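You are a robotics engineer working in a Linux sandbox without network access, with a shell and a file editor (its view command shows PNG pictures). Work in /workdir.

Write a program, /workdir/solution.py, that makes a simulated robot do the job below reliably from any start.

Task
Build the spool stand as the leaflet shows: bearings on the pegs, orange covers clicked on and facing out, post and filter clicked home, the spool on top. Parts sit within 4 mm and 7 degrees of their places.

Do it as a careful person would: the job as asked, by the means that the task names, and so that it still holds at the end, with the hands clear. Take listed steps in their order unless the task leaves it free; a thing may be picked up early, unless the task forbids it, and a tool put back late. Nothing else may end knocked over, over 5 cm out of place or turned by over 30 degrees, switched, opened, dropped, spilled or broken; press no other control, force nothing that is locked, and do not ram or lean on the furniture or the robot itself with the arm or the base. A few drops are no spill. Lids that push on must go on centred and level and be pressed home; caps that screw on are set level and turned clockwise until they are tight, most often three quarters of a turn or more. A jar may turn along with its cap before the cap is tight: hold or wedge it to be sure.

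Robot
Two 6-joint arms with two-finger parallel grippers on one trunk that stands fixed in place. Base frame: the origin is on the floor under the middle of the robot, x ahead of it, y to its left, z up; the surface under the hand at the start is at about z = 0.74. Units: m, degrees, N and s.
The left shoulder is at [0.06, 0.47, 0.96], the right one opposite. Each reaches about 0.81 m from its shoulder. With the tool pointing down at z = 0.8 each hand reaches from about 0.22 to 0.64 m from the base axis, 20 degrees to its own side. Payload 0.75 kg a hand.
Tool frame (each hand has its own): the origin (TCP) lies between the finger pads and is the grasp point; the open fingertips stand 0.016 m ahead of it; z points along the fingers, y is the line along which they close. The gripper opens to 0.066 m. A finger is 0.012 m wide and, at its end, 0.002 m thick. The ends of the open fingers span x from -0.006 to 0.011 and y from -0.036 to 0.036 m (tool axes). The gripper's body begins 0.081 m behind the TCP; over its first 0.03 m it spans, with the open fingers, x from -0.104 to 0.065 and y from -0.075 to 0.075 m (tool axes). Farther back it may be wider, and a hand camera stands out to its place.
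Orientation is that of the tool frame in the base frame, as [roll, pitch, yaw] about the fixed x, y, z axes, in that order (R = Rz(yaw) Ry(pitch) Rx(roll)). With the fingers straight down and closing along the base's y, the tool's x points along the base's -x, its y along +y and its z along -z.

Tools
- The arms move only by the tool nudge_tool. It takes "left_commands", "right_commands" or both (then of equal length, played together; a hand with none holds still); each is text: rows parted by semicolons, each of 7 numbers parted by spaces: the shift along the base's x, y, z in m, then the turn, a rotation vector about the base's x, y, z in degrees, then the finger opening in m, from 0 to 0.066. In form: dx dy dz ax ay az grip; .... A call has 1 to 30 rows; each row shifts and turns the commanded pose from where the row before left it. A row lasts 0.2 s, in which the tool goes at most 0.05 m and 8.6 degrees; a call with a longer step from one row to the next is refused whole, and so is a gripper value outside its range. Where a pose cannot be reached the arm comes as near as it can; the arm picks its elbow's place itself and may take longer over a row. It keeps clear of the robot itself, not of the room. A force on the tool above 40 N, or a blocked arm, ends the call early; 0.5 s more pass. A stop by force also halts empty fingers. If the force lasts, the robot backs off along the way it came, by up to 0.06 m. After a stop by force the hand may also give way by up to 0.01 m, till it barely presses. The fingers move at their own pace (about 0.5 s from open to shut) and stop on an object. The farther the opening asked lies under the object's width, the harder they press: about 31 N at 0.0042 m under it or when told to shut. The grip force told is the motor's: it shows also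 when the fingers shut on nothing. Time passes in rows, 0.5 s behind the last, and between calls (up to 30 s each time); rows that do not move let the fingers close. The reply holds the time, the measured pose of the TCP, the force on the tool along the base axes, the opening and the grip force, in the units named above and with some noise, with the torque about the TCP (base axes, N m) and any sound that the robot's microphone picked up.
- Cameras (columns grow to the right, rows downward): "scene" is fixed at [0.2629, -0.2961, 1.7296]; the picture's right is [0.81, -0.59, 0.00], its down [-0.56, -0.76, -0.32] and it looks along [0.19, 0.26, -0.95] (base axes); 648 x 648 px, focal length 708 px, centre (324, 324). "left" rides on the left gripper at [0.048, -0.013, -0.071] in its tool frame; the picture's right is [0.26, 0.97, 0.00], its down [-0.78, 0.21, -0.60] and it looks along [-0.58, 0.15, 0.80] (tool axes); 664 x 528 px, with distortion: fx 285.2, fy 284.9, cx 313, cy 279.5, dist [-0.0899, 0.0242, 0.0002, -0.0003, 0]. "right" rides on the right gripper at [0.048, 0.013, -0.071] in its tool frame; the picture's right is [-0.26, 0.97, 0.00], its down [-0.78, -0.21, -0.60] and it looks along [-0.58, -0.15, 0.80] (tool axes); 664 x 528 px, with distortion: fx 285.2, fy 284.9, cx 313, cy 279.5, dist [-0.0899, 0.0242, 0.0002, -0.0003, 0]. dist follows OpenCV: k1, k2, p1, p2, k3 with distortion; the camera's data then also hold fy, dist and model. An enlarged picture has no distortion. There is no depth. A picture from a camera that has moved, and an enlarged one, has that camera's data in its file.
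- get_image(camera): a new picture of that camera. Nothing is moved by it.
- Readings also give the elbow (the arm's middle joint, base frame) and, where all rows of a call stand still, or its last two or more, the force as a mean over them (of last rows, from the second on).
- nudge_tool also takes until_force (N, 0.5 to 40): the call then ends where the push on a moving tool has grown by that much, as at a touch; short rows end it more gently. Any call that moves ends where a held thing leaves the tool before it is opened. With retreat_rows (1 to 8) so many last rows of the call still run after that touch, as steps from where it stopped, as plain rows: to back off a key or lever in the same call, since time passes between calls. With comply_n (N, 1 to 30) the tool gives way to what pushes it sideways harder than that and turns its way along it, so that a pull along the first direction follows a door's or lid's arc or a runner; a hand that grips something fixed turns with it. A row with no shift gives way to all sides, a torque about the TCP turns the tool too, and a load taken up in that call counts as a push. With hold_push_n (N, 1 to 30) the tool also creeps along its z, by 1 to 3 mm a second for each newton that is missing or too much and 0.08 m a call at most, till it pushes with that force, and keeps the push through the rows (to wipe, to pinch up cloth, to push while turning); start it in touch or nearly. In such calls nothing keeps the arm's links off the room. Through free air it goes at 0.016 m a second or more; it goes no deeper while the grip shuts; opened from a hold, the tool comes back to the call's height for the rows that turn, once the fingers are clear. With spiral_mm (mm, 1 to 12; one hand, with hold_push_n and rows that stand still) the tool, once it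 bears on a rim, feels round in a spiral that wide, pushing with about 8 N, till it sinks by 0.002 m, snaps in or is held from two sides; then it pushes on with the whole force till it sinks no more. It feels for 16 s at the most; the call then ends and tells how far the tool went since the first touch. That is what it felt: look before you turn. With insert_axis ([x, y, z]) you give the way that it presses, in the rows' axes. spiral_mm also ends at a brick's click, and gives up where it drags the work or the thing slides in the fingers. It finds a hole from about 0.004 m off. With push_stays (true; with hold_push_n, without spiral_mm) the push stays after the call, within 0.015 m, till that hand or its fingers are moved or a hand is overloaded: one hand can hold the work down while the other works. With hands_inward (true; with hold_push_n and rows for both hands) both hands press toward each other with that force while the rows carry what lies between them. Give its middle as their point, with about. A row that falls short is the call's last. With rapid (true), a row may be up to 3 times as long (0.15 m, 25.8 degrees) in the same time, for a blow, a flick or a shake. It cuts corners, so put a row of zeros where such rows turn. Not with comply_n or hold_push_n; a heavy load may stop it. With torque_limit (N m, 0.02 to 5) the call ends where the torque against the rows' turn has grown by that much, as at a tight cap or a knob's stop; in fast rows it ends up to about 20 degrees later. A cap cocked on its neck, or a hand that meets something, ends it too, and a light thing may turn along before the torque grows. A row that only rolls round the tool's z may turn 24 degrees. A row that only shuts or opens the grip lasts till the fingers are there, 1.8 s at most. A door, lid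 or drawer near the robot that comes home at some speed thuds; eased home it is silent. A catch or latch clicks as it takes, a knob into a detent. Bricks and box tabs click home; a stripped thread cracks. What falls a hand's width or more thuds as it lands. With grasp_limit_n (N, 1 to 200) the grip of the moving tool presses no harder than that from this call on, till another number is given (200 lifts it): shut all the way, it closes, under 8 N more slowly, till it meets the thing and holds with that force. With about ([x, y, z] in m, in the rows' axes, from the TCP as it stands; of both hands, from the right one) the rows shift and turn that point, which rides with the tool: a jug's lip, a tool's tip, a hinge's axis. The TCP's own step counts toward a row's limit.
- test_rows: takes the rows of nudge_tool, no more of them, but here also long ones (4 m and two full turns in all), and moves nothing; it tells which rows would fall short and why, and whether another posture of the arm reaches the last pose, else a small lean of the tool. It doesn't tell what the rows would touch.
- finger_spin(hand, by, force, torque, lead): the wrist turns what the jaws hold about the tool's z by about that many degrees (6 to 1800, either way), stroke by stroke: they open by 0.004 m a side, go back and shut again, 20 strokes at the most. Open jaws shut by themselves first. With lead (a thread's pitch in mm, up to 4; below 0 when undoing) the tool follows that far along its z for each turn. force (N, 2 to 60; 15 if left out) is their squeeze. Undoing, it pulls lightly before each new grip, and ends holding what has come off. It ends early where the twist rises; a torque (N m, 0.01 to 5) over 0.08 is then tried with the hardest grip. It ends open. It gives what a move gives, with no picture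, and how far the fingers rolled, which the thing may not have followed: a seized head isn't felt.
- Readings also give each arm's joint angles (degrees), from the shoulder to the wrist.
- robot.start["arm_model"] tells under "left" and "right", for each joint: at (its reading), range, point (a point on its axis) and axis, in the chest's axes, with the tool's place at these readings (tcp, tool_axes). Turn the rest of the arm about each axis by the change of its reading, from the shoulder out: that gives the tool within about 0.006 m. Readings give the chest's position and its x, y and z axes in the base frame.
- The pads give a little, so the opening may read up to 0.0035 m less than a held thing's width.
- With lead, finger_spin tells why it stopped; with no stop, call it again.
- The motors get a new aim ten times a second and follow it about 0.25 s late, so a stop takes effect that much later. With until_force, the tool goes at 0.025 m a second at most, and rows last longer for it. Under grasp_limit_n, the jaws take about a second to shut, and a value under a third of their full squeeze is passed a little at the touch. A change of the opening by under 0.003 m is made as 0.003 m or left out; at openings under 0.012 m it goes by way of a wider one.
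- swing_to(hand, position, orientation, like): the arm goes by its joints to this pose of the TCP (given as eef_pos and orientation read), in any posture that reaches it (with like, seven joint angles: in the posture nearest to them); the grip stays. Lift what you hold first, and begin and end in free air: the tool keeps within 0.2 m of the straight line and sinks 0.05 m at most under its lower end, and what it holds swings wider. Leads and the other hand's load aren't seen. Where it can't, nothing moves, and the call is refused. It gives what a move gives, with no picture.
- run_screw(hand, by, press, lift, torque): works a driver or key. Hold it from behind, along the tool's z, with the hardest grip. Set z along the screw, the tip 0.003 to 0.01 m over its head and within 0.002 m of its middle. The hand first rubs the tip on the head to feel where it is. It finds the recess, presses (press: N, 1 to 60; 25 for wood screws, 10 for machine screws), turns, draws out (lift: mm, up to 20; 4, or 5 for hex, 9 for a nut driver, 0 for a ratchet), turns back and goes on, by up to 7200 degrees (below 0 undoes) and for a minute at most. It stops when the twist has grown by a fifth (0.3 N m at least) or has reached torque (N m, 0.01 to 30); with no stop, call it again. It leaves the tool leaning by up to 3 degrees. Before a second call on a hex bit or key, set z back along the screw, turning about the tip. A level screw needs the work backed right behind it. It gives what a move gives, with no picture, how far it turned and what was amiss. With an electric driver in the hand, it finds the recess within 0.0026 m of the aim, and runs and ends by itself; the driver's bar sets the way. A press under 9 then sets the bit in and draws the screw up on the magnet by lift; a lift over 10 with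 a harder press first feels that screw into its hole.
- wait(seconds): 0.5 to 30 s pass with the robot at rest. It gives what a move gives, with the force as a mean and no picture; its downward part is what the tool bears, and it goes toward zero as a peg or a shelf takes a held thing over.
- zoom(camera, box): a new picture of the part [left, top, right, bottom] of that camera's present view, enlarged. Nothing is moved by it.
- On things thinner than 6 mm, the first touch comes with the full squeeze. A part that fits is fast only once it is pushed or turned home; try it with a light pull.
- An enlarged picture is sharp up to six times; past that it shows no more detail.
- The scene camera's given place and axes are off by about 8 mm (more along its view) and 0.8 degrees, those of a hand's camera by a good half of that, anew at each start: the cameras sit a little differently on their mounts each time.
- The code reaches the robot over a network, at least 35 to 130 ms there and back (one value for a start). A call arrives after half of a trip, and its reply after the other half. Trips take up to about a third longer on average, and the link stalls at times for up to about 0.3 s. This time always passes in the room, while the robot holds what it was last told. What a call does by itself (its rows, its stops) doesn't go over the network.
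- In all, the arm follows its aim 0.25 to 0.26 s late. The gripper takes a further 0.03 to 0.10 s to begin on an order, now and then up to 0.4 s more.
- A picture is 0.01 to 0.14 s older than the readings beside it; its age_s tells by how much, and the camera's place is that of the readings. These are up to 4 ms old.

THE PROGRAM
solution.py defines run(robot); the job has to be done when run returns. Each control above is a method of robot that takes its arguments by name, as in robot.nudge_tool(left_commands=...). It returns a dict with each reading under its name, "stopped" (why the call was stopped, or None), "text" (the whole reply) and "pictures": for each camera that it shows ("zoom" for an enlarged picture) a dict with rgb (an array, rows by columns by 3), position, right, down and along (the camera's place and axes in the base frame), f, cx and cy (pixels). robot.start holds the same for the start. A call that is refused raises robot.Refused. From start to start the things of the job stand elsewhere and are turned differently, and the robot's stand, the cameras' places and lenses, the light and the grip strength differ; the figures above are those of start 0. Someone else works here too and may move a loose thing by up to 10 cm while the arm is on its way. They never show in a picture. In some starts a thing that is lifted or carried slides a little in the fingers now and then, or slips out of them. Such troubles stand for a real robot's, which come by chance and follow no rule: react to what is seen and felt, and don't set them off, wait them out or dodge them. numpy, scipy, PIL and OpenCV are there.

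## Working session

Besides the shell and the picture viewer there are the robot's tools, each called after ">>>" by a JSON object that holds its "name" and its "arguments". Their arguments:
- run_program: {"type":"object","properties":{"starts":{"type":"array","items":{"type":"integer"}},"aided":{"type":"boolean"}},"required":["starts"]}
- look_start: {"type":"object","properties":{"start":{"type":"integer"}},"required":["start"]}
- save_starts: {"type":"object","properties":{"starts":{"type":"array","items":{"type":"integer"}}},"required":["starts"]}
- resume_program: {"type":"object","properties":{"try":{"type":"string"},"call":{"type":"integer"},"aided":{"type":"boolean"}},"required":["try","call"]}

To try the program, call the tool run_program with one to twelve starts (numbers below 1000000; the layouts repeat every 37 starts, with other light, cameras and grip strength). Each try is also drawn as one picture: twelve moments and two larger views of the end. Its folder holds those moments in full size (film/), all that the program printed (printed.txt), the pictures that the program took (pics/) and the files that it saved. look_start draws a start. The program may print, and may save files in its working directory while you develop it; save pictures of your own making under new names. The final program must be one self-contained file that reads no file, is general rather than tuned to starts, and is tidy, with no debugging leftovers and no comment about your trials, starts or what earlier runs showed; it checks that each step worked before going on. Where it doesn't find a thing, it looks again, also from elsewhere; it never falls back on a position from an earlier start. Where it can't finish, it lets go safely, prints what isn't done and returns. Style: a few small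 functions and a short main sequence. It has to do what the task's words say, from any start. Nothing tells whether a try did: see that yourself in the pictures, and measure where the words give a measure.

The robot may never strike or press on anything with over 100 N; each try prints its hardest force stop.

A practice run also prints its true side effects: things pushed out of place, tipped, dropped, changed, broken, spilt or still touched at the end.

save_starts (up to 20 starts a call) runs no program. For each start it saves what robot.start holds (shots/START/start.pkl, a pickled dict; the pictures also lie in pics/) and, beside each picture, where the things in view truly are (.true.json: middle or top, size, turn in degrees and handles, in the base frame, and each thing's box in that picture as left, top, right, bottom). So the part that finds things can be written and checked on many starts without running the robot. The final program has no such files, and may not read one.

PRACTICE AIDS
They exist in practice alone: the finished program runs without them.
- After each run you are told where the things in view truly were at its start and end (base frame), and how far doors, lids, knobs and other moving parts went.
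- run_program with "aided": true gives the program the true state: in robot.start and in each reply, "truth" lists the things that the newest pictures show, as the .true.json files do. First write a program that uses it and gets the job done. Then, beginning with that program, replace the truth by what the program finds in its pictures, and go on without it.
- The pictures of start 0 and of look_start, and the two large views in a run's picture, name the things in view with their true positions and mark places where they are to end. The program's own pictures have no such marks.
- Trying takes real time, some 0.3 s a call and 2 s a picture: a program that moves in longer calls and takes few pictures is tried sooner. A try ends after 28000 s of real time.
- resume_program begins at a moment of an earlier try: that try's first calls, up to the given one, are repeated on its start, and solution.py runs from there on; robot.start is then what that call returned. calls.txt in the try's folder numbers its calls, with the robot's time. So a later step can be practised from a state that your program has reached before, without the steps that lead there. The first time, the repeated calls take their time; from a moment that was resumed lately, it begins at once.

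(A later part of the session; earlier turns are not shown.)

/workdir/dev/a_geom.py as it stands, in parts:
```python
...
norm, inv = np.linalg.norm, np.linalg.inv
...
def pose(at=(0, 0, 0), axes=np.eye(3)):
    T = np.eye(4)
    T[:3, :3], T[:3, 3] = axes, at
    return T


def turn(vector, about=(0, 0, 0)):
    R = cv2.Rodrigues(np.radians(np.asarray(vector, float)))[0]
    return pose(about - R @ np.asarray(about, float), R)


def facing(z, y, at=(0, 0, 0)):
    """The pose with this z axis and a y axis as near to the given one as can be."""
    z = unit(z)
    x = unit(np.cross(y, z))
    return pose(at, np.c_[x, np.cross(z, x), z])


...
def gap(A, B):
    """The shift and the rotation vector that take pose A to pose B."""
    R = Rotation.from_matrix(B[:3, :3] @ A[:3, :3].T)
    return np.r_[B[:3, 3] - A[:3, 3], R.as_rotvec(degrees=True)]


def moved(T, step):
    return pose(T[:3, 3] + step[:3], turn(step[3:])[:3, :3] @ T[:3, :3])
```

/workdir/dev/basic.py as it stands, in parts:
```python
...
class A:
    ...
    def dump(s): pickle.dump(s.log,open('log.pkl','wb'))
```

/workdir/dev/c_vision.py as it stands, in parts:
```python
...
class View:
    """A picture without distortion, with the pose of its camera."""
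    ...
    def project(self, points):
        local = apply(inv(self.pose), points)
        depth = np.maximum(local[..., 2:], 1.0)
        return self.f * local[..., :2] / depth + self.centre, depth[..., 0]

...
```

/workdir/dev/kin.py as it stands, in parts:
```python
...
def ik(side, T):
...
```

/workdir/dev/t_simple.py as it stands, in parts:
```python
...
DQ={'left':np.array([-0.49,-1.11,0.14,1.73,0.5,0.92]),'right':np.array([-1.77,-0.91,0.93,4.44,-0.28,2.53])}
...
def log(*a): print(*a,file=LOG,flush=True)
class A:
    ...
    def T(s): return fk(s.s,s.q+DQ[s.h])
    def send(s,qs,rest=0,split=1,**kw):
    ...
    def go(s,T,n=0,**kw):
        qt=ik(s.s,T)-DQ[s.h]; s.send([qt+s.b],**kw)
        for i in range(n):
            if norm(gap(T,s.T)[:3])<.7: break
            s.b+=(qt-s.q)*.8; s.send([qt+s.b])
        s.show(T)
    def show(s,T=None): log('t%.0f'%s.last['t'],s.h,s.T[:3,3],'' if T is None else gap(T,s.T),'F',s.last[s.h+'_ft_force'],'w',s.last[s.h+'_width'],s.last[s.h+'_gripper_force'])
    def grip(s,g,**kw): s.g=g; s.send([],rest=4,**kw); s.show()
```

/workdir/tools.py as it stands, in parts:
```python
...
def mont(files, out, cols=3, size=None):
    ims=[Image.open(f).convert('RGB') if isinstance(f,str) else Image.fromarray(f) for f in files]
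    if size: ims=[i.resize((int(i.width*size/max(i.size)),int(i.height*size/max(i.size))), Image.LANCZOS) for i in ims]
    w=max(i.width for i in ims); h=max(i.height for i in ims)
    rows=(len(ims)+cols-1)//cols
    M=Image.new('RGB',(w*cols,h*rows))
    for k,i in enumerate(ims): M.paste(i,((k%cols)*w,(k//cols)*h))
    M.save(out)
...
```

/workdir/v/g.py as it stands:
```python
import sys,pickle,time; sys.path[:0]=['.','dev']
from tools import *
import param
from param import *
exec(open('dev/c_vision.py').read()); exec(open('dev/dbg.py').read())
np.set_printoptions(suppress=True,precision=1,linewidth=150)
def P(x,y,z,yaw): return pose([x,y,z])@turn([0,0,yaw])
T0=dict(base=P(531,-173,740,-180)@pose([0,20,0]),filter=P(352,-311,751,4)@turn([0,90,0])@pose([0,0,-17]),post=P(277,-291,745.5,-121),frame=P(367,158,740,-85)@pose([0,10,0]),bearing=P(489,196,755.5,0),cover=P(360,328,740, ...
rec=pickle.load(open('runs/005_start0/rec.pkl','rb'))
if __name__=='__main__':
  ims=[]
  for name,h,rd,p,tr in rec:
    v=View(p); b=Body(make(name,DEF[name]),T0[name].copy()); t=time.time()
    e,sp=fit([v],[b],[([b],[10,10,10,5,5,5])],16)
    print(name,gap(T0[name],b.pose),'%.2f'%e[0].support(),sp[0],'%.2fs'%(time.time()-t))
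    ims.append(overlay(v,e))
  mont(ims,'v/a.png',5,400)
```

```bash
cd /workdir; cat dev/c_vision.py dev/kin.py dev/t_simple.py dev/dbg.py tools.py
```

```text
# ------------------------------------------------------------------ vision

def ramp(x, low, high):
    return np.clip((x - low) / (high - low), 0, 1)


def likeness(rgb, colour):
    """How much pixels look like a colour, from 0 to 1."""
    r, g, b = np.moveaxis(np.asarray(rgb, np.float32), -1, 0)
    total = r + g + b + 40
    if colour == 'teal':
        return ramp((np.minimum(g, 1.25 * b) - r) / total, 0.04, 0.11) * ramp((g - b) / total, -0.05, -0.02)
    if colour == 'green':
        return ramp((g - np.maximum(r, 1.25 * b)) / total, 0.03, 0.10)
    if colour == 'orange':
        return ramp((r - g) / total, 0.12, 0.19) * ramp((g - b) / total, 0.03, 0.07)
    if colour == 'red':
        return ramp((r - g) / total, 0.10, 0.17) * ramp((b - g) / total, -0.11, -0.07)
    if colour == 'purple':
        return ramp((np.minimum(b, 1.5 * r) - g) / total, 0.04, 0.10)
    if colour == 'black':
        return ramp(-np.maximum(r, g), -130, -80)
    if colour == 'wood':
        return ramp((r - b) / total, 0.03, 0.10) * ramp(g, 45, 75)
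    return ramp(np.minimum(r, b), 60, 120) if colour == 'white' else np.ones_like(r)


class View:
    """A picture without distortion, with the pose of its camera."""

    def __init__(self, picture):
        self.rgb = np.asarray(picture['rgb'], np.float32)
        self.f = picture['f']
        self.centre = np.array([picture['cx'], picture['cy']]) - 0.5
        self.size = np.array(self.rgb.shape[1::-1])
        self.pose = facing(picture['along'], picture['down'], 1000 * np.asarray(picture['position']))

    def project(self, points):
        local = apply(inv(self.pose), points)
        depth = np.maximum(local[..., 2:], 1.0)
        return self.f * local[..., :2] / depth + self.centre, depth[..., 0]

    def onto(self, pixel, height):
        """Where the ray through a pixel comes down to this height."""
        ray = self.pose[:3, :3] @ np.r_[(pixel - self.centre) / self.f, 1]
        return self.pose[:3, 3] + ray * (height - self.pose[2, 3]) / min(ray[2], -1e-3)


class Body:
    """A shape at a pose."""

    def __init__(self, shape, at=None):
        self.shape, self.pose = shape, at

    @property
    def middle(self):
        return apply(self.pose, self.shape.middle)


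class Edges:
    """The edge points of a body that a view should show, and the picture's edges near each."""

    def __init__(self, view, body, others, reach):
        self.view, self.body, shape = view, body, body.shape
        eye = apply(inv(body.pose), view.pose[:3, 3])
        rays = unit(eye - shape.points)
        c1, c2 = (rays * shape.n1).sum(1), (rays * shape.n2).sum(1)
        outline = c1 * c2 < 0
        index = np.flatnonzero(outline | (shape.sharp & (np.minimum(c1, c2) > 0.1)))
        world = apply(body.pose, shape.points[index])
        pixel, depth = view.project(world)
        shown = ((pixel > 3) & (pixel < view.size - 4)).all(1) & (depth > 15)
        for other in {body, *others}:
            back = inv(other.pose)
            shown[shown] = ~other.shape.hides(apply(back, view.pose[:3, 3]), apply(back, world[shown]))
        index, world, self.pixel, depth = index[shown], world[shown], pixel[shown], depth[shown]
        self.points, self.count = shape.points[index], len(index)
        if not self.count:
            return
        along = unit(view.project(world + 0.1 * shape.tangents[index] @ body.pose[:3, :3].T)[0] - self.pixel)
        outward = view.project(world + 0.1 * (shape.n1 + shape.n2)[index] @ body.pose[:3, :3].T)[0] - self.pixel
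        self.normal = along[:, ::-1] * [1, -1]
        self.normal *= np.where((self.normal * outward).sum(1) < 0, -1, 1)[:, None]
        self.scale = view.f / np.median(depth)
        step = max(1.0, reach * self.scale / 14)
        n = max(5, int(reach * self.scale / step)) + 4
        offsets = step * np.arange(-n, n + 1)
        soft = cv2.GaussianBlur(view.rgb, (0, 0), 0.8 * step)
        spots = self.pixel[:, None] + offsets[:, None] * self.normal[:, None]
        strip = np.mean([cv2.remap(soft, np.float32(spots + k * step * along[:, None]), None, cv2.INTER_LINEAR,
                                   borderMode=cv2.BORDER_REPLICATE) for k in (-1.5, 0, 1.5)], 0)
        slope = norm(strip[:, 2:] - strip[:, :-2], axis=2)
        before, peak, after = slope[:, 1:-3], slope[:, 2:-2], slope[:, 3:-1]
        self.offsets = offsets[3:-3] + step * np.clip((after - before) / (4 * peak - 2 * before - 2 * after + 1e-6), -0.5, 0.5)
        self.strength = (peak > before) * (peak >= after) * peak ** 2 / (peak ** 2 + 100)
        for k, colour in enumerate(shape.colours):
            own = shape.solid[index] == k
            if colour != 'steel' and own.any():
                like = likeness(strip[own], colour)
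                inner, outer = like[:, :-6], like[:, 6:]
                self.strength[own] *= inner * np.where(outline[index][own, None], 1 - 0.6 * outer, 0.5 * outer)
        self.step = step

    def match(self, width):
        """For each point: how far its edge lies off (mm), a weight, and its gradient in space."""
        view = self.view
        world = apply(self.body.pose, self.points)
        pixel, depth = view.project(world)
        off = self.offsets - ((pixel - self.pixel) * self.normal).sum(1)[:, None]
        weights = self.strength * np.exp(-0.5 * (off / max(width * self.scale, 0.8 * self.step)) ** 2)
        total = weights.sum(1)
        slant = -((pixel - view.centre) * self.normal).sum(1) / view.f
        gradient = np.c_[self.normal, slant] @ view.pose[:3, :3].T
        off = (weights * off).sum(1) / (total + 1e-9) * depth / view.f
        return world, off, total / (total + 0.25), gradient

    def support(self):
        """The share of the points that lie on an edge of the picture."""
        return float(np.mean(self.match(0.3)[2] > 0.4)) if self.count else 0.0


def fit(views, bodies, groups, reach, others=()):
    """Move groups of bodies and cameras till the bodies' edges lie on the pictures' edges.

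    A group is (members, how far it may be off along and about x, y, z); it turns about its
    first member. Returns the matched edges and the spread of each group's result.
    """
    prior = np.concatenate([np.asarray(spread, float) + 1e-4 for _, spread in groups]) ** -2
    total = np.zeros(len(prior))
    while True:
        edges = [Edges(v, b, [*bodies, *others], reach) for v in views for b in bodies]
        edges = [e for e in edges if e.count]
        for width in reach * np.array([0.6, 0.6, 0.45, 0.45, 0.3, 0.3, 0.2, 0.2]):
            H, g = np.diag(prior), -prior * total
            for e in edges:
                world, off, weight, gradient = e.match(width)
                J = np.hstack([((e.body in members) - (e.view in members)) * np.c_[
                    gradient, np.radians(np.cross(world - members[0].pose[:3, 3], gradient))] for members, _ in groups])
                weight = weight / (0.15 + 1.0 / e.scale + 0.3 * width) ** 2
                H += J.T @ (J * weight[:, None])
                g += J.T @ (weight * off)
            steps = np.linalg.solve(H, g)
            total += steps
            for (members, _), step in zip(groups, steps.reshape(-1, 6)):
                change = moved(members[0].pose, step) @ inv(members[0].pose)
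                for member in members:
                    member.pose = change @ member.pose
        if reach < 1.3:
            return edges, np.sqrt(np.diag(inv(H))).reshape(-1, 6)
        reach /= 2


LIMITS = np.array([[-175, 175], [-104, 70], [2, 178], [-175, 175], [-105, 126], [-175, 175]], float)
UPPER, BEND, FORE, HAND = 305.94, 11.31, 300.0, 199.8
TOOL0 = pose(HAND * X, np.c_[-Z, Y, X])
def chain(side, q):
    s = side
    T = [pose([59.7, -470 * s, 960.2]) @ turn(s * q[0] * Z)]
    T.append(T[-1] @ turn(q[1] * Y))
    T.append(T[-1] @ pose([60, 0, 300]) @ turn((q[2] - 90) * Y))
    T.append(T[-1] @ turn(s * q[3] * X))
    T.append(T[-1] @ pose(FORE * X) @ turn(q[4] * Y))
    T.append(T[-1] @ turn(s * q[5] * X))
    return T + [T[-1] @ TOOL0]
def fk(side, q): return chain(side, q)[-1]
def ik(side, T):
    s = side
    w = T[:3, 3] - HAND * T[:3, 2] - [59.7, -470 * s, 960.2]
    d = norm(w)
    if not 150 < d < UPPER + FORE - 1: return None
    az = np.degrees(np.arctan2(w[1], w[0]))
    q1 = np.degrees(np.arccos(w[2] / d) - np.arccos((UPPER ** 2 + d * d - FORE ** 2) / (2 * UPPER * d))) - BEND
    q2 = 180 + BEND - np.degrees(np.arccos((UPPER ** 2 + FORE ** 2 - d * d) / (2 * UPPER * FORE)))
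    R = (turn(az * Z) @ turn((q1 + q2 - 90) * Y)).T[:3, :3] @ T[:3, :3] @ TOOL0[:3, :3].T
    q = np.r_[s * az, q1, q2, np.degrees([s * np.arctan2(R[1, 0], -R[2, 0]), np.arccos(np.clip(R[0, 0], -1, 1)), s * np.arctan2(R[0, 1], R[0, 2])])]
    return q if ((q > LIMITS[:, 0]) & (q < LIMITS[:, 1])).all() else None
def reading(r, h): return pose(1000 * np.array(r[h + '_eef_pos']), Rotation.from_euler('xyz', r[h + '_orientation'], degrees=True).as_matrix())
def joints(r, h): return np.delete(r[h + '_joint angles'], 2)
SIDE = {'left': -1, 'right': 1}
import pickle
np.set_printoptions(suppress=True,precision=1,linewidth=200)
DQ={'left':np.array([-0.49,-1.11,0.14,1.73,0.5,0.92]),'right':np.array([-1.77,-0.91,0.93,4.44,-0.28,2.53])}
LOG=open('log.txt','w')
def log(*a): print(*a,file=LOG,flush=True)
class A:
    def __init__(s,robot,h):
        s.r=robot; s.h=h; s.s=SIDE[h]; s.last=robot.start; s.cmd=reading(s.last,h); s.g=66; s.b=np.zeros(6)
    @property
    def q(s): return ik(s.s,reading(s.last,s.h))
    @property
    def T(s): return fk(s.s,s.q+DQ[s.h])
    def send(s,qs,rest=0,split=1,**kw):
        rows=[]
        for q1 in qs:
            q0=ik(s.s,s.cmd); n=int(abs(q1-q0).max()/4)+split
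            for i in range(n):
                T=fk(s.s,q0+(q1-q0)*(i+1)/n); d=gap(s.cmd,T); s.cmd=T
                m=int(max(norm(d[:3])/45,norm(d[3:])/8))+1
                rows+=[' '.join('%.6f'%v for v in (*d[:3]/1e3/m,*d[3:]/m,s.g/1e3))]*m
        rows+=['0 0 0 0 0 0 %.4f'%(s.g/1e3)]*rest
        while rows:
            s.last=s.r.nudge_tool(**{s.h+'_commands':';'.join(rows[:30])},**kw); rows=rows[30:]
            if s.last['stopped']: log('STOP',s.last['stopped']); s.cmd=reading(s.last,s.h); break
        for l in s.last['text'].split('\n'):
            if not l.startswith(('t:','left','right','chest')): log('  >',l)
    def go(s,T,n=0,**kw):
        qt=ik(s.s,T)-DQ[s.h]; s.send([qt+s.b],**kw)
        for i in range(n):
            if norm(gap(T,s.T)[:3])<.7: break
            s.b+=(qt-s.q)*.8; s.send([qt+s.b])
        s.show(T)
    def show(s,T=None): log('t%.0f'%s.last['t'],s.h,s.T[:3,3],'' if T is None else gap(T,s.T),'F',s.last[s.h+'_ft_force'],'w',s.last[s.h+'_width'],s.last[s.h+'_gripper_force'])
    def grip(s,g,**kw): s.g=g; s.send([],rest=4,**kw); s.show()
def overlay(view, edges, gamma=.7, crop=None, scale=1):
    im = np.ascontiguousarray(((view.rgb / 255) ** gamma * 255).astype(np.uint8))
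    if scale != 1: im = cv2.resize(im, None, fx=scale, fy=scale, interpolation=cv2.INTER_CUBIC)
    for e in edges:
        if e.view is not view or not e.count: continue
        world, off, w, _ = e.match(0.3)
        for u, k in zip((view.project(world)[0] + .5) * scale - .5, w):
            cv2.circle(im, tuple(int(round(a * 16)) for a in u), 14, (255, 0, 255) if k > .4 else (255, 0, 0) if 0 else (0, 0, 255), -1, cv2.LINE_AA, 4)
    return im
import numpy as np, cv2, sys
from PIL import Image
def mont(files, out, cols=3, size=None):
    ims=[Image.open(f).convert('RGB') if isinstance(f,str) else Image.fromarray(f) for f in files]
    if size: ims=[i.resize((int(i.width*size/max(i.size)),int(i.height*size/max(i.size))), Image.LANCZOS) for i in ims]
    w=max(i.width for i in ims); h=max(i.height for i in ims)
    rows=(len(ims)+cols-1)//cols
    M=Image.new('RGB',(w*cols,h*rows))
    for k,i in enumerate(ims): M.paste(i,((k%cols)*w,(k//cols)*h))
    M.save(out)
def rectify(p,O,ex,ey,xr,yr,s=4,grid=10,gamma=1):
    xs=np.arange(xr[0],xr[1],1/s); ys=np.arange(yr[1],yr[0],-1/s)
    X=np.array(O)+xs[None,:,None]*1e-3*np.array(ex)+ys[:,None,None]*1e-3*np.array(ey)
    d=X-p['position']; z=d@p['along']
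    im=cv2.remap(p['rgb'],np.float32(p['cx']+p['f']*(d@p['right'])/z-.5),np.float32(p['cy']+p['f']*(d@p['down'])/z-.5),cv2.INTER_CUBIC)
    im=np.ascontiguousarray(((im/255.)**gamma*255).astype(np.uint8)); ov=im.copy()
    for x in range(int(np.ceil(xr[0]/grid))*grid,int(xr[1]),grid):
        u=int((x-xr[0])*s); cv2.line(ov,(u,0),(u,im.shape[0]),(255,0,0) if x==0 else (0,0,255),1); cv2.putText(im,str(x),(u+1,10),0,.35,(255,255,0)); cv2.putText(ov,str(x),(u+1,10),0,.35,(255,255,0))
    for y in range(int(np.ceil(yr[0]/grid))*grid,int(yr[1]),grid):
        v=int((yr[1]-y)*s); cv2.line(ov,(0,v),(im.shape[1],v),(255,0,0) if y==0 else (0,0,255),1); cv2.putText(im,str(y),(0,v-1),0,.35,(255,255,0)); cv2.putText(ov,str(y),(0,v-1),0,.35,(255,255,0))
    return cv2.addWeighted(im,.7,ov,.3,0)
if __name__=='__main__':
    mont(sys.argv[4:], sys.argv[1], int(sys.argv[2]), int(sys.argv[3]) or None)
```

View /workdir/start0/pics/000_scene.png

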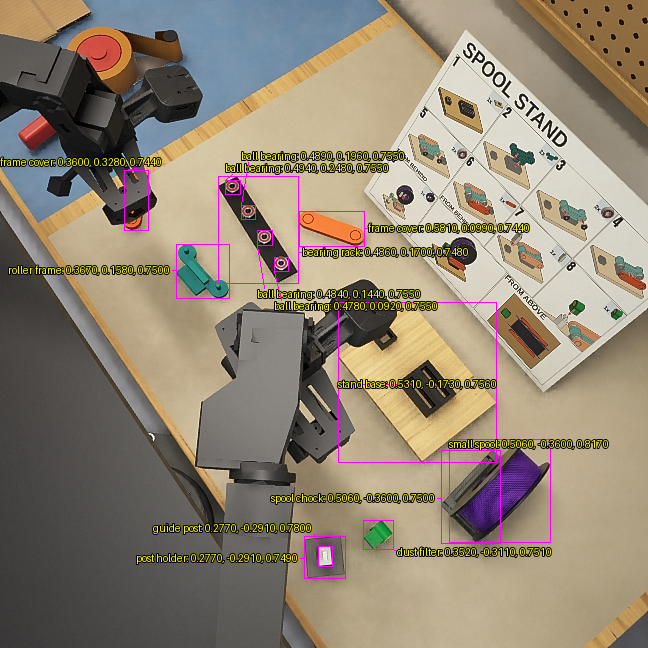

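```bash
cd /workdir; ls shots/0 shots/0/pics; python3 -c "
import json
d=json.load(open('shots/0/pics/000_scene.true.json'))
print(json.dumps(d)[:4000])"; cat v/cal2.py | head -70
```

```text
shots/0:
pics
start.pkl

shots/0/pics:
000_left.json
000_left.png
000_left.true.json
000_right.json
000_right.png
000_right.true.json
000_scene.json
000_scene.png
000_scene.true.json
{"time_s": 0.0, "things": [{"name": "stand base", "centre": [0.531, -0.173, 0.756], "size": [0.14, 0.195, 0.033], "yaw": -180.0, "tilt": 0, "foot_top_z": [0.74, 0.773], "box": [338, 302, 496, 462]}, {"name": "roller frame", "centre": [0.403, -0.016, 0.75], "size": [0.108, 0.048, 0.021], "yaw": -68.0, "tilt": 0, "foot_top_z": [0.74, 0.76]}, {"name": "ball bearing", "centre": [0.494, 0.248, 0.755], "size": [0.022, 0.022, 0.007], "yaw": -96.0, "tilt": 0, "foot_top_z": [0.752, 0.759], "box": [225, 180, 240, 194]}, {"name": "ball bearing", "centre": [0.489, 0.196, 0.755], "size": [0.022, 0.022, 0.007], "yaw": -96.0, "tilt": 0, "foot_top_z": [0.752, 0.759], "box": [241, 205, 255, 219]}, {"name": "roller frame", "centre": [0.367, 0.158, 0.75], "size": [0.108, 0.048, 0.021], "yaw": -85.0, "tilt": 0, "foot_top_z": [0.74, 0.76], "box": [176, 244, 229, 298]}, {"name": "ball bearing", "centre": [0.484, 0.144, 0.755], "size": [0.022, 0.022, 0.007], "yaw": -96.0, "tilt": 0, "foot_top_z": [0.752, 0.759], "box": [257, 230, 272, 245]}, {"name": "ball bearing", "centre": [0.478, 0.092, 0.755], "size": [0.022, 0.022, 0.007], "yaw": -96.0, "tilt": 0, "foot_top_z": [0.752, 0.759], "box": [274, 257, 288, 271]}, {"name": "small spool", "centre": [0.506, -0.36, 0.817], "size": [0.14, 0.14, 0.045], "yaw": 8.0, "tilt": 90, "foot_top_z": [0.747, 0.887], "box": [449, 439, 550, 542]}, {"name": "frame cover", "centre": [0.36, 0.328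, 0.744], "size": [0.108, 0.028, 0.009], "yaw": -129.0, "tilt": 0, "foot_top_z": [0.74, 0.749], "box": [124, 170, 148, 230]}, {"name": "frame cover", "centre": [0.581, 0.099, 0.744], "size": [0.108, 0.028, 0.009], "yaw": -58.0, "tilt": 0, "foot_top_z": [0.74, 0.749], "box": [299, 211, 364, 246]}, {"name": "guide post", "centre": [0.277, -0.291, 0.78], "size": [0.022, 0.016, 0.068], "yaw": -121.0, "tilt": 0, "foot_top_z": [0.745, 0.814], "box": [318, 546, 332, 566]}, {"name": "dust filter", "centre": [0.352, -0.311, 0.751], "size": [0.022, 0.024, 0.034], "yaw": 4.0, "tilt": 90, "foot_top_z": [0.74, 0.762], "box": [363, 520, 393, 549]}, {"name": "bearing rack", "centre": [0.486, 0.17, 0.748], "size": [0.196, 0.036, 0.017], "yaw": -96.0, "tilt": 0, "foot_top_z": [0.74, 0.757], "box": [218, 176, 298, 283]}, {"name": "post holder", "centre": [0.277, -0.291, 0.749], "size": [0.05, 0.05, 0.019], "yaw": -121.0, "tilt": 0, "foot_top_z": [0.74, 0.759], "box": [304, 536, 345, 578]}, {"name": "spool chock", "centre": [0.506, -0.36, 0.75], "size": [0.072, 0.11, 0.02], "yaw": -82.0, "tilt": 0, "foot_top_z": [0.74, 0.76], "box": [441, 450, 500, 543]}]}
import sys; sys.path[:0]=['.','dev','v']
from g import *
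exec(open('dev/kin.py').read())
np.set_printoptions(suppress=True,precision=2,linewidth=170)
from scipy.optimize import least_squares
out=pickle.load(open('v/cal.pkl','rb'))
AX=[Z,Y,Y,X,Y,X]
def gravity(s,q):
    T=chain(s,q); M=[(1,.8,[20,0,200]),(2,.32,[100,0,0]),(3,.41,[250,0,0]),(4,.12,[40,0,0]),(5,.65,[100,0,15])]
    return np.array([sum(m*9.81e-3*np.cross(apply(T[k],c)-T[j][:3,3],-Z)@(T[j][:3,:3]@AX[j]) for k,m,c in M if k>=j)*(s if j in(0,3,5) else 1) for j in range(6)])
def model(s,q,tau,p,opt):
    dq=p[:6].copy(); k=15
    if 'g' in opt: dq+=p[k:k+6]*tau; k+=6
    if 'b' in opt: dq+=p[k:k+6]*np.tanh(tau/.05); k+=6
    if 'k' in opt: dq+=p[k:k+6]*(q-[55,30,70,0,70,0])/57; k+=6
    if 's' in opt: dq+=p[k:k+6]*np.sin(np.radians(q))+p[k+6:k+12]*np.cos(np.radians(q)); k+=12
    T=fk(s,q+dq)
    if 'l' in opt:
        C=chain(s,q+dq); A=np.eye(4)
        for j in range(6): A=A@C[j]@moved(np.eye(4),p[k:k+6]*[1,1,1,.2,.2,.2])@inv(C[j]); k+=6
        T=A@T
    return T
for h in SIDE:
  s=SIDE[h]; D=[(ik(s,reading(rd,h)),reading(rd,h),V0,V) for tag,hh,rd,V0,V,sc,qc in out if hh==h]
  taus=[gravity(s,d[0]) for d in D]
  for opt in ('','g','gb','gk','gs','gl'):
    n=15+sum(dict(g=6,b=6,k=6,s=12,l=36)[o] for o in opt)
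    def res(p,raw=False):
        r=[]
        for (q,T,V0,V),tau in zip(D,taus):
            Vm=model(s,q,tau,p,opt)@moved(np.eye(4),p[6:12])@inv(T)@V0
            Vt=pose([p[12],p[13],0])@turn([0,0,p[14]],[383,-115,0])@V
            back=inv(V0)@T
            r.append(gap(Vm@back,Vt@back))
        r=np.array(r)
        return r if raw else np.r_[(r*[1,1,1,3,3,3]).ravel()/.4,p/np.r_[[3]*6,3,3,3,1,1,1,.4,.4,.4,[2]*(n-15)]]
    p=least_squares(res,np.zeros(n)).x; r=res(p,True)
    print(h,opt,'rms',r.std(0),'dq',p[:6],'mount',p[6:12],'fid',p[12:15]); 
    if opt: print('      ',p[15:])
```

View /workdir/v/leaf.png

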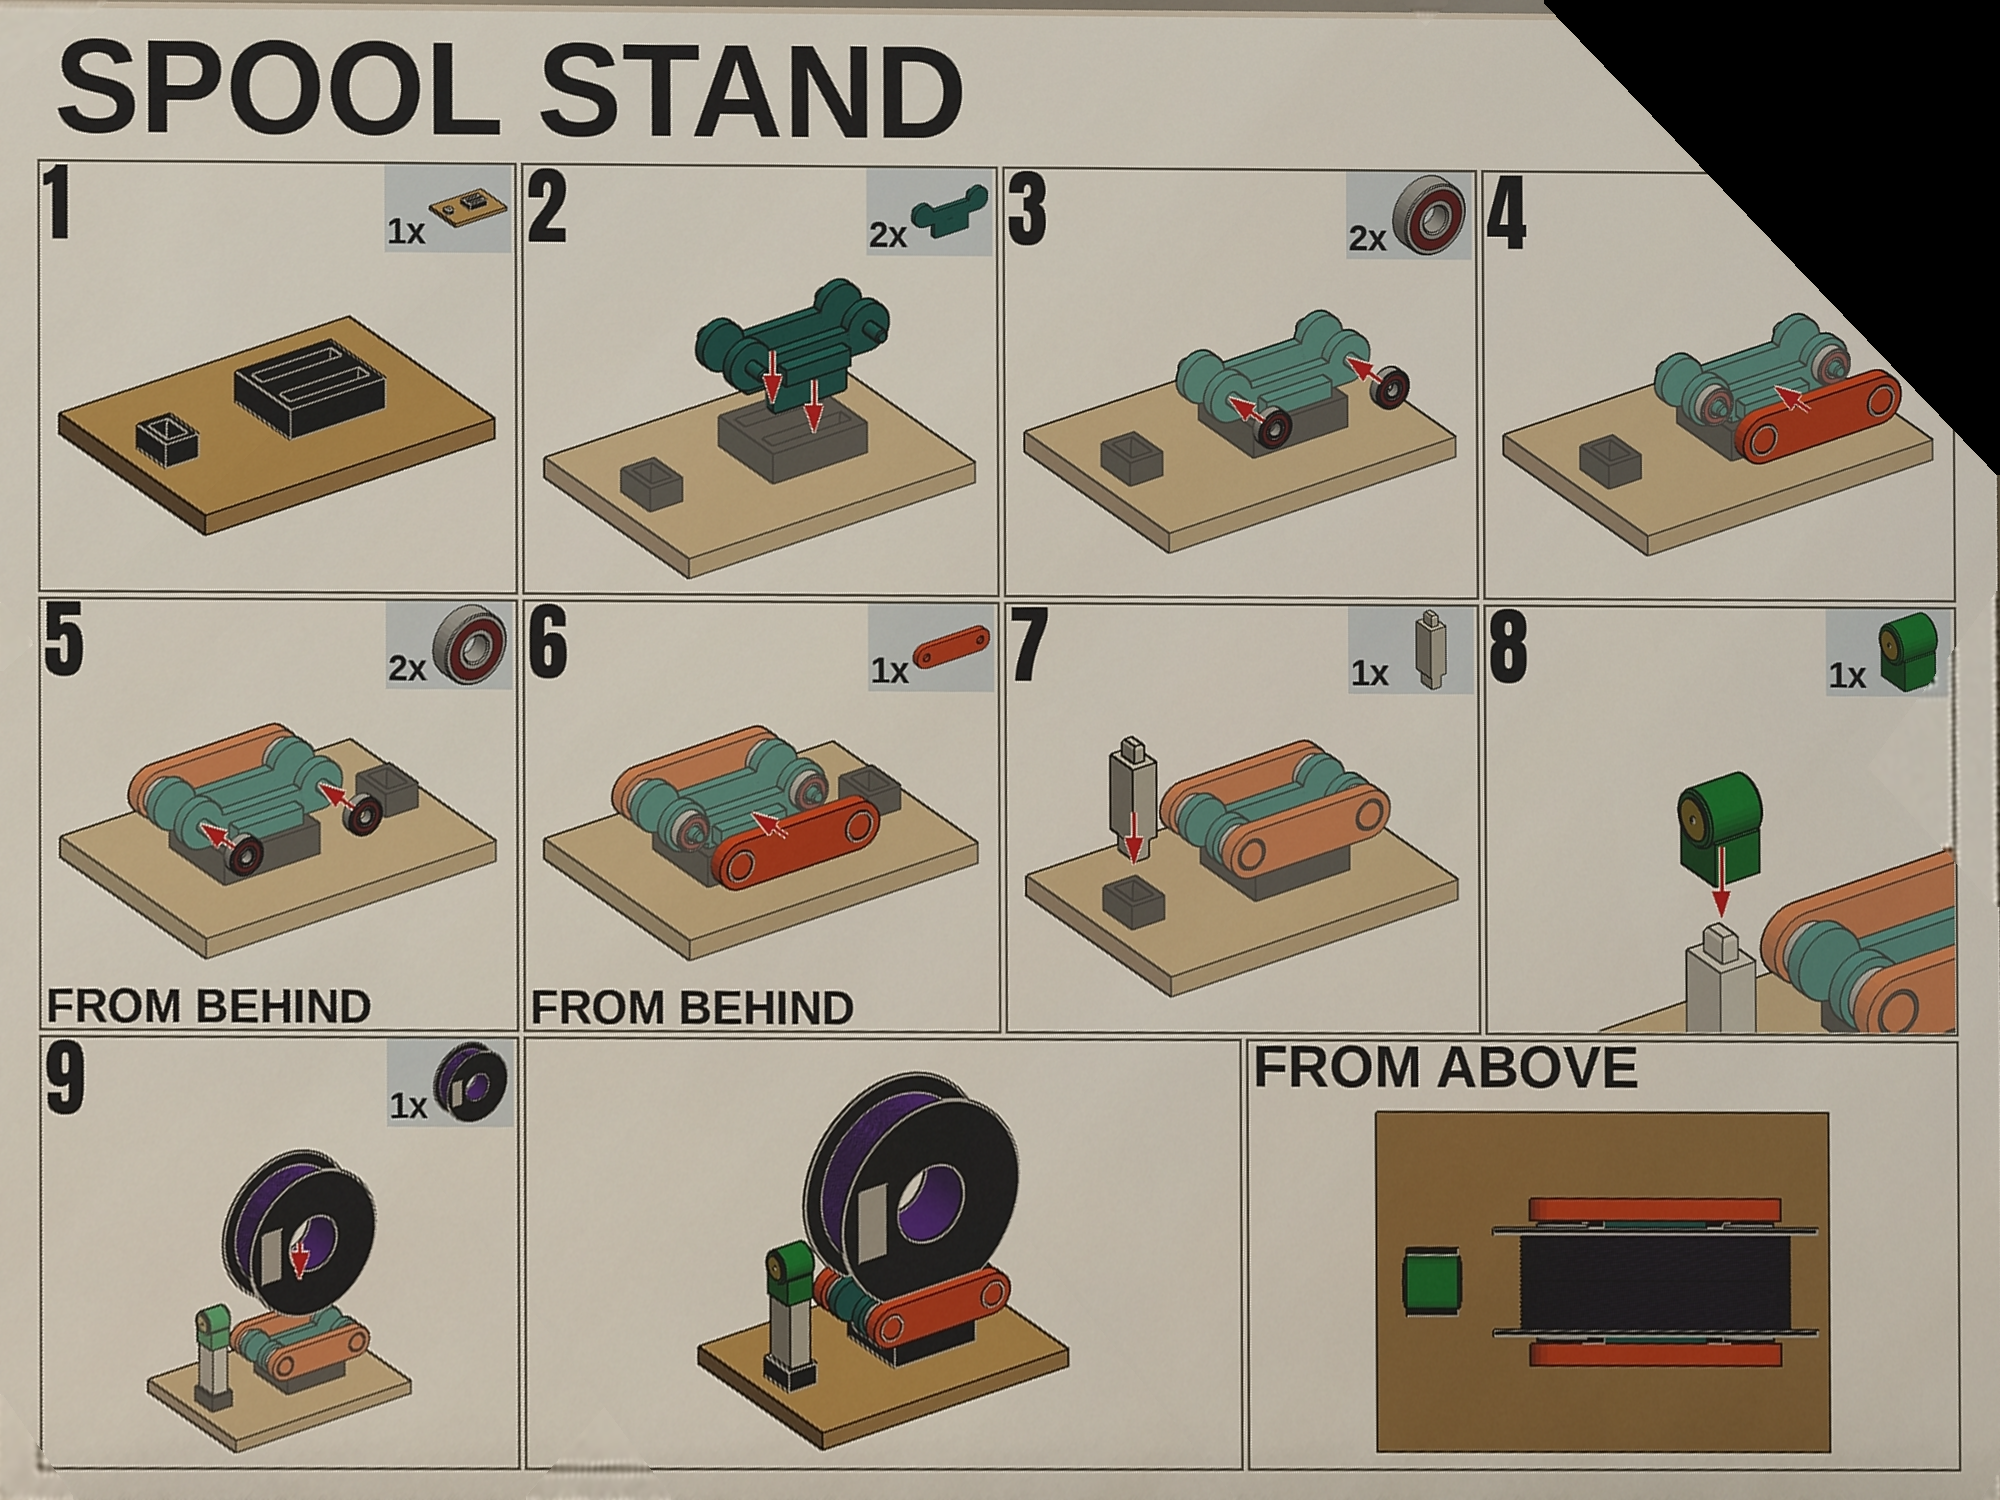

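```bash
cd /workdir; cat > v/lay2.py <<'E'
import json,glob,numpy as np,pickle
import cv2
def things(s):
    out={}
    for f in glob.glob(f'shots/{s}/pics/*.true.json'):
        for t in json.load(open(f))['things']:
            out[(t['name'],tuple(t['centre']))]=t
    return list(out.values())
if __name__=='__main__':
    ims=[]
    for s in range(20):
        im=np.full((330,420,3),255,np.uint8); P=lambda x,y:(int((520-y)*.33),int((900-x)*.33))
        for y in(470,-470): cv2.circle(im,P(60,y),int(595*.33),(200,200,200)); cv2.circle(im,P(60,y),4,(0,0,0),-1)
        for t in things(s):
            c=np.array(t['centre'][:2])*1e3; a=np.radians(t['yaw']); w,l=np.array(t['size'][:2])*500
            if 'spool'==t['name'][-5:]: l=22
            R=np.array([[np.cos(a),-np.sin(a)],[np.sin(a),np.cos(a)]])
            col={'stand base':(200,150,50),'roller frame':(0,150,150),'frame cover':(255,100,0),'small spool':(150,0,200),'dust filter':(0,200,0)}.get(t['name'],(90,90,90))
            cv2.polylines(im,[np.array([P(*(c+R@[i*w,j*l])) for i,j in((1,1),(1,-1),(-1,-1),(-1,1))])],True,col,1,cv2.LINE_AA)
            if t['name']=='stand base': cv2.circle(im,P(*(c+R@[0,22.5])),9,(0,0,0),-1); cv2.circle(im,P(*(c+R@[0,22.5-96])),4,(0,0,0),-1)
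        cv2.putText(im,str(s),(5,20),0,.6,(0,0,0)); ims.append(im)
    import sys; sys.path.insert(0,'.')
    from tools import mont; mont(ims,'v/a.png',4)
    for t in things(11): print(t['name'],t['centre'],t['yaw'],t['tilt'])
E
python3 v/lay2.py
```

```text
stand base [0.383, -0.115, 0.756] 89.0 0
roller frame [0.536, 0.338, 0.75] 112.0 0
ball bearing [0.49, 0.225, 0.755] -90.0 0
ball bearing [0.49, 0.173, 0.755] -90.0 0
roller frame [0.552, 0.086, 0.75] 94.0 0
ball bearing [0.49, 0.121, 0.755] -90.0 0
ball bearing [0.49, 0.069, 0.755] -90.0 0
small spool [0.47, -0.326, 0.817] -1.0 90
frame cover [0.392, 0.089, 0.744] 51.0 0
frame cover [0.302, 0.197, 0.744] 150.0 0
guide post [0.301, -0.276, 0.78] -96.0 0
dust filter [0.399, -0.254, 0.751] -16.0 90
post holder [0.301, -0.276, 0.749] -96.0 0
bearing rack [0.49, 0.147, 0.748] -90.0 0
spool chock [0.47, -0.326, 0.75] -91.0 0
```

View /workdir/v/a.png

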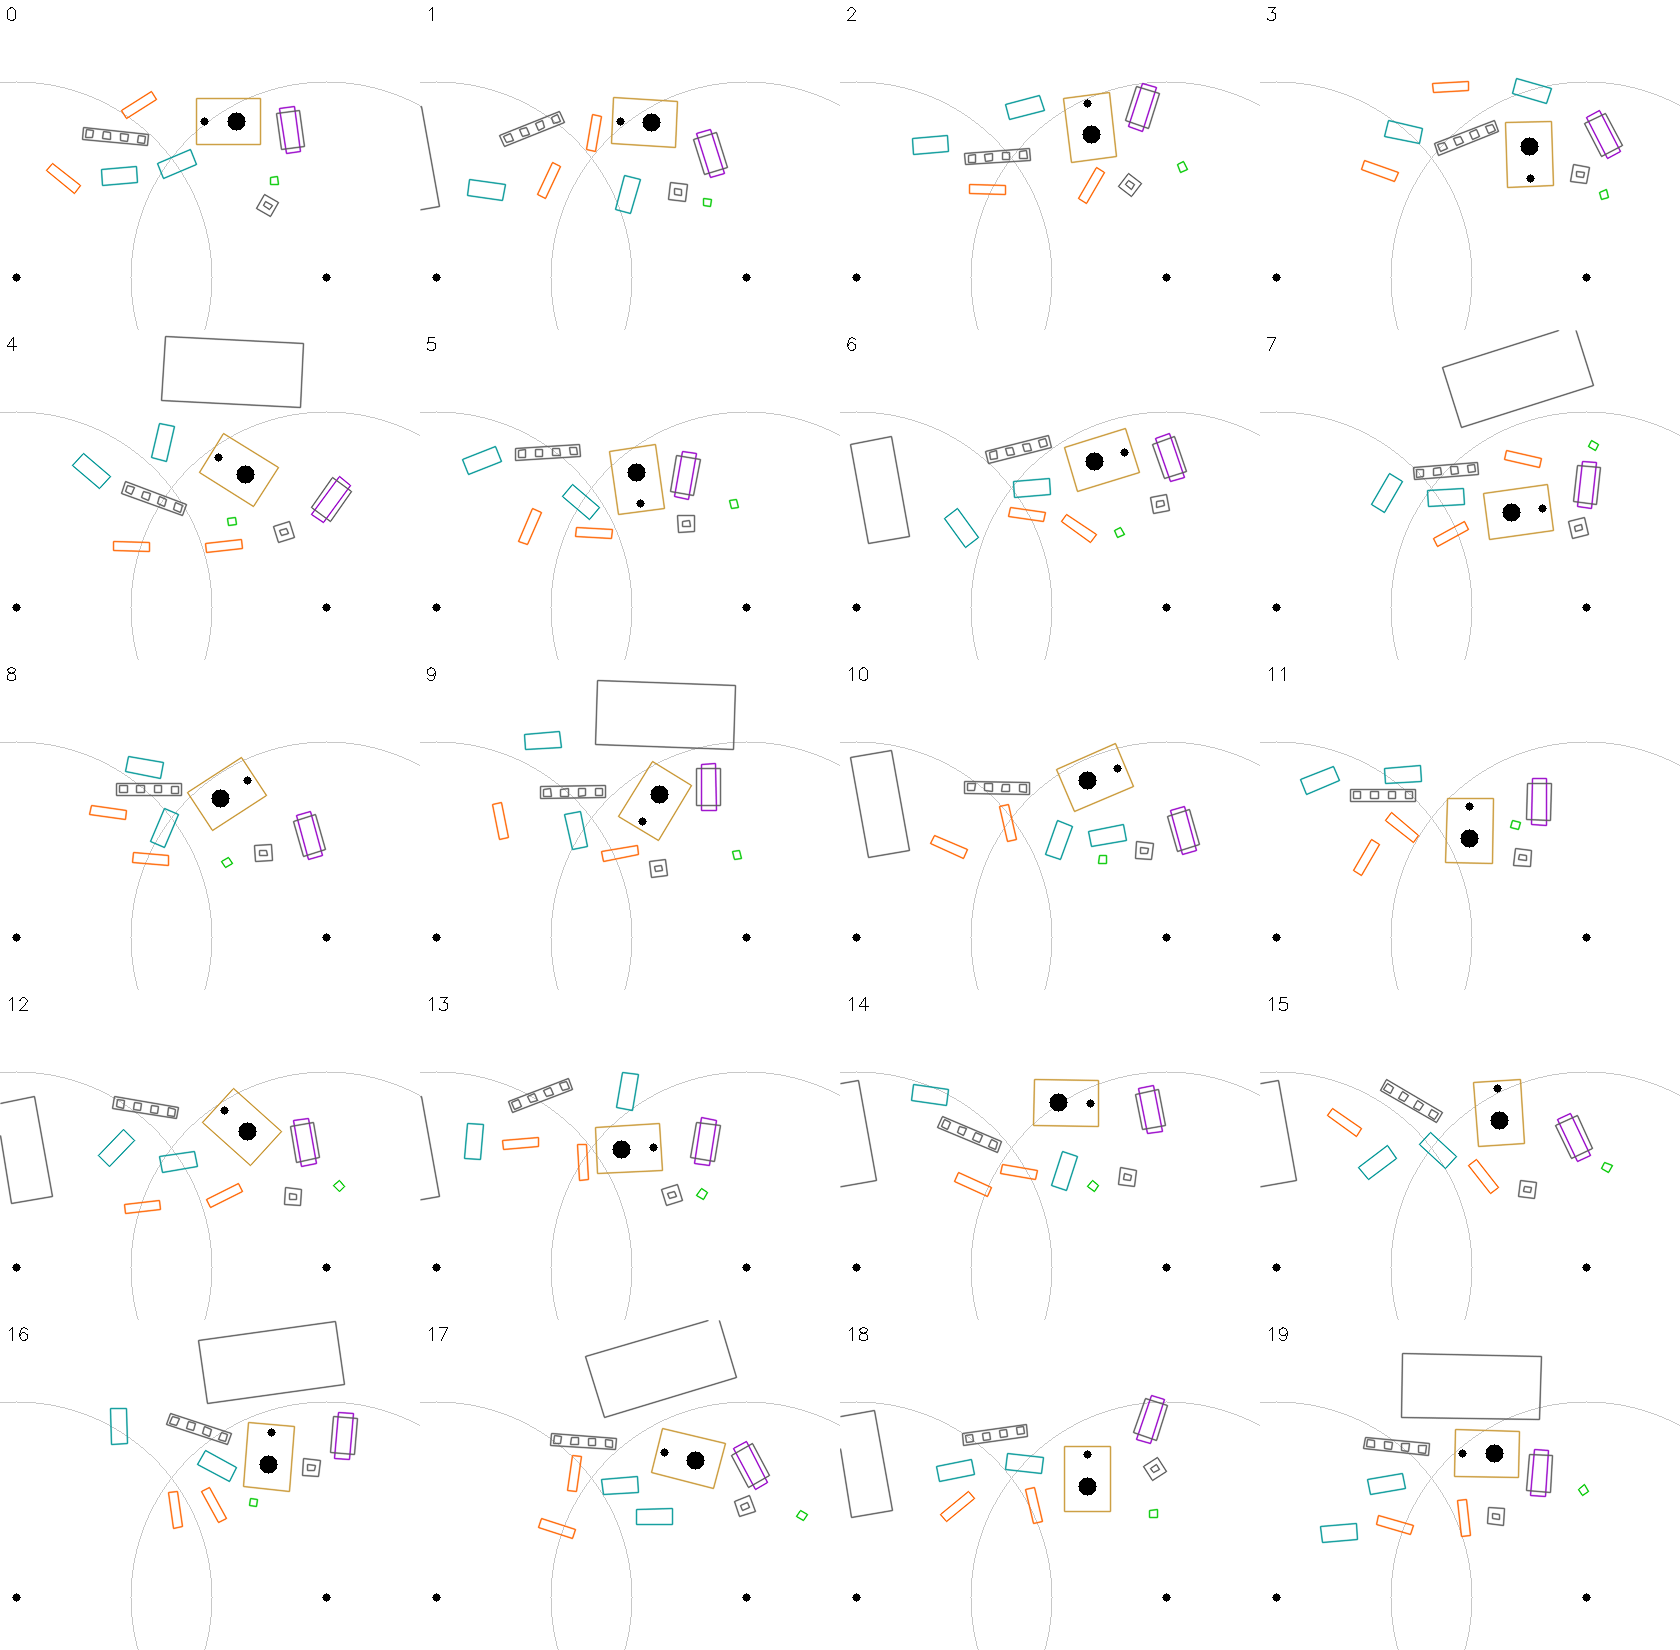

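```bash
cd /workdir; cat > dev/t_util.py <<'E'
def truth(r,name):
    return [t for t in r.get('truth',[]) if t['name']==name]
def showtruth(robot,names=None,cam='scene'):
    r=robot.get_image(camera=cam)
    for t in r['truth']:
        if names is None or t['name'] in names: log('   T',{k:v for k,v in t.items() if k not in('box','size')})
    return r
def line(arm,T,n=3,**kw):
    T0=arm.T; d=gap(T0,T); m=int(max(norm(d[:3])/15,norm(d[3:])/5))+1
    arm.send([ik(arm.s,moved(T0,d*(i+1)/m))-DQ[arm.h]+arm.b for i in range(m)],**kw)
    qt=ik(arm.s,T)-DQ[arm.h]
    for i in range(n):
        if norm(gap(T,arm.T)[:3])<.8: break
        arm.b+=(qt-arm.q)*.8; arm.send([qt+arm.b])
    arm.show(T)
def back(T,d): return T@pose([0,0,-d])
def zoomat(robot,p,half=70,cam='scene',pic=None):
    v=View(pic or robot.start['pictures'][cam]); u,d=v.project(np.array(p,float)); h=half*v.f/d
    return robot.zoom(camera=cam,box=[int(max(0,u[0]-h)),int(max(0,u[1]-h)),int(min(v.size[0],u[0]+h)),int(min(v.size[1],u[1]+h))])
E
cat > dev/t1.py <<'E'
def run(robot):
    L,R=A(robot,'left'),A(robot,'right')
    F=pose([536,338,740])@turn([0,0,112])@pose([0,10,0])
    for sg in (1,-1):
        G=facing(-Z,sg*X,[0,-9,8.5+16])@pose([-3.6,0,0]); log(sg,ik(-1,F@G))
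    G=facing(-Z,X,[0,-9,8.5+16])@pose([-3.6,0,0])
    if ik(-1,F@G) is None or abs(ik(-1,F@G)[5])>90: G=facing(-Z,-X,[0,-9,8.5+16])@pose([-3.6,0,0])
    L.g=60; L.go(back(F@G,100)); line(L,back(F@G,20)); line(L,F@G); L.grip(0)
    robot.get_image(camera='left')
    line(L,back(F@G,120),0); robot.get_image(camera='left')
    H=facing([0,1,1],[0,-1,1],[400,0,900])
    log('H',ik(-1,H@G)); L.go(H@G,3)
    K=min((facing(-Y,sg*Z,[0,-13+16,7.6])@pose([-3.6,0,0]) for sg in(1,-1)),key=lambda K:abs((ik(1,H@K) if ik(1,H@K) is not None else np.full(6,999))[5]))
    log('K',ik(1,H@K)); R.g=36; R.go(back(H@K,80),2); robot.get_image(camera='right')
    zoomat(robot,H[:3,3],150)
    line(R,back(H@K,25)); robot.get_image(camera='right'); line(R,H@K); robot.get_image(camera='right'); robot.get_image(camera='left')
    zoomat(robot,H[:3,3],100)
    R.grip(0); L.grip(60); line(L,back(H@G,80),0)
    robot.get_image(camera='right'); robot.get_image(camera='left'); showtruth(robot,['roller frame'])
    pickle.dump((G,K,H,R.cmd,L.cmd,R.b,L.b),open('st.pkl','wb'))
E
cat > mk.sh <<'E'
#!/bin/bash
cd /workdir/dev; cat a_geom.py b_models.py c_vision.py kin.py t_simple.py t_util.py "$@" > ../solution.py
E
chmod +x mk.sh; ./mk.sh t1.py; python3 -c "import solution"
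```

```text
(no output)
```

>>> {"name": "run_program", "arguments": {"starts": [11], "aided": true}}

```text
start 11: the program ran to its end; ended at 37 s after 38 calls; force stops 0; side effects: ss frame0 is still touched; picture: runs/009_start11/film.png
truly, at the start (base frame, m): stand base middle [0.383, -0.115, 0.756], turned 89.0 degrees; roller frame middle [0.536, 0.338, 0.75], turned 112.0 degrees; ball bearing middle [0.49, 0.225, 0.755], turned -90.0 degrees; ball bearing middle [0.49, 0.173, 0.755], turned -90.0 degrees; roller frame middle [0.552, 0.086, 0.75], turned 94.0 degrees; ball bearing middle [0.49, 0.121, 0.755], turned -90.0 degrees; ball bearing middle [0.49, 0.069, 0.755], turned -90.0 degrees; small spool middle [0.47, -0.326, 0.817], turned -1.0 degrees; frame cover middle [0.392, 0.089, 0.744], turned 51.0 degrees; frame cover middle [0.302, 0.197, 0.744], turned 150.0 degrees; guide post middle [0.301, -0.276, 0.78], turned -96.0 degrees; dust filter middle [0.399, -0.254, 0.751], turned -16.0 degrees; post holder middle [0.301, -0.276, 0.749], turned -96.0 degrees; bearing rack middle [0.49, 0.147, 0.748], turned -90.0 degrees; spool chock middle [0.47, -0.326, 0.75], turned -91.0 degrees
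truly, at the end (base frame, m): stand base middle [0.383, -0.115, 0.756], turned 89.0 degrees; roller frame middle [0.402, 0.019, 0.893], turned -179.0 degrees; ball bearing middle [0.49, 0.225, 0.755], turned -90.0 degrees; ball bearing middle [0.49, 0.173, 0.755], turned -90.0 degrees; roller frame middle [0.552, 0.086, 0.75], turned 94.0 degrees; ball bearing middle [0.49, 0.121, 0.755], turned -90.0 degrees; ball bearing middle [0.49, 0.069, 0.755], turned -90.0 degrees; small spool middle [0.47, -0.326, 0.817], turned -1.0 degrees; frame cover middle [0.392, 0.089, 0.744], turned 51.0 degrees; frame cover middle [0.302, 0.197, 0.744], turned 150.0 degrees; guide post middle [0.301, -0.276, 0.78], turned -96.0 degrees; dust filter middle [0.399, -0.254, 0.751], turned -16.0 degrees; bearing rack middle [0.49, 0.147, 0.748], turned -90.0 degrees; post holder middle [0.301, -0.276, 0.749], turned -96.0 degrees; spool chock middle [0.47, -0.326, 0.75], turned -91.0 degrees; leaflet middle [0.759, -0.11, 0.873], turned -108.0 degrees
```

```bash
cd /workdir; cat runs/009_start11/log.txt; ls runs/009_start11/pics | grep png; python3 tools.py v/a.png 3 600 $(ls runs/009_start11/pics/*.png | tail -9)
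```

```text
1 [15.3 43.6 81.3 -0.  55.1 37.3]
-1 [  15.8   42.7   83.2   -0.    54.1 -142.2]
t2 left [531.1 341.9 863.8] [-7.3  3.  -0.7  0.1  0.5  0.2] F [-13.8, 3.5, 1.7] w 0.06 0.1
t7 left [538.4 337.9 784.8] [ 0.  -1.1  0.3  0.2  0.  -0.1] F [-12.4, 3.9, 2.2] w 0.06 0.1
t10 left [542.7 337.4 772. ] [ 4.3 -1.5  7.5 -0.3 -1.2  0. ] F [-2.8, 0.0, 29.1] w 0.0601 1.1
t12 left [543.4 338.9 772. ]  F [-8.3, 1.4, 27.8] w 0.0428 33.2
t14 left [530.7 341.2 853.6] [ -7.7   2.2 -30.9   0.5   3.1  -0.8] F [0.0, -0.4, -7.3] w 0.0428 32.8
H [41.6 28.  91.4 53.9 40.9 95.5]
t21 left [400.1  27.5 906.3] [ 0.1  1.3 -2.1  0.2  0.2 -0.2] F [5.9, -5.9, -6.2] w 0.0428 33.0
K [44.  32.  84.6 51.  40.9 10.8]
t25 right [404.3 -53.9 963.5] [ 0.7 -0.6 -0.5  0.4 -0.1 -0.1] F [-2.2, -1.6, 2.8] w 0.036 0.0
t29 right [404.1 -14.7 924.6] [ 0.5 -0.3 -0.6 -0.   0.2  0.2] F [-9.1, -9.4, 0.6] w 0.036 0.0
t31 right [403.5   3.6 907.5] [-0.1  0.4  0.  -0.1 -0.2  0.2] F [-7.9, -9.7, 1.3] w 0.036 0.0
t33 right [406.4   2.8 907. ]  F [-3.8, -5.2, 2.8] w 0.0143 33.0
t35 left [403.1  28.9 908.8]  F [8.5, -5.9, -4.5] w 0.0596 0.0
t37 left [401.   79.8 970.7] [ 1.  -3.   5.7 -0.9 -0.4 -0.1] F [9.7, -8.4, -3.6] w 0.0598 0.1
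   T {'name': 'roller frame', 'centre': [0.402, 0.019, 0.893], 'yaw': -179.0, 'tilt': 45, 'foot_top_z': [0.869, 0.918]}
   T {'name': 'roller frame', 'centre': [0.552, 0.086, 0.75], 'yaw': 94.0, 'tilt': 0, 'foot_top_z': [0.74, 0.76]}
000_left.png
000_right.png
000_scene.png
013_left.png
015_left.png
025_right.png
026_zoom.png
032_right.png
035_right.png
036_left.png
037_zoom.png
042_right.png
043_left.png
044_scene.png
```

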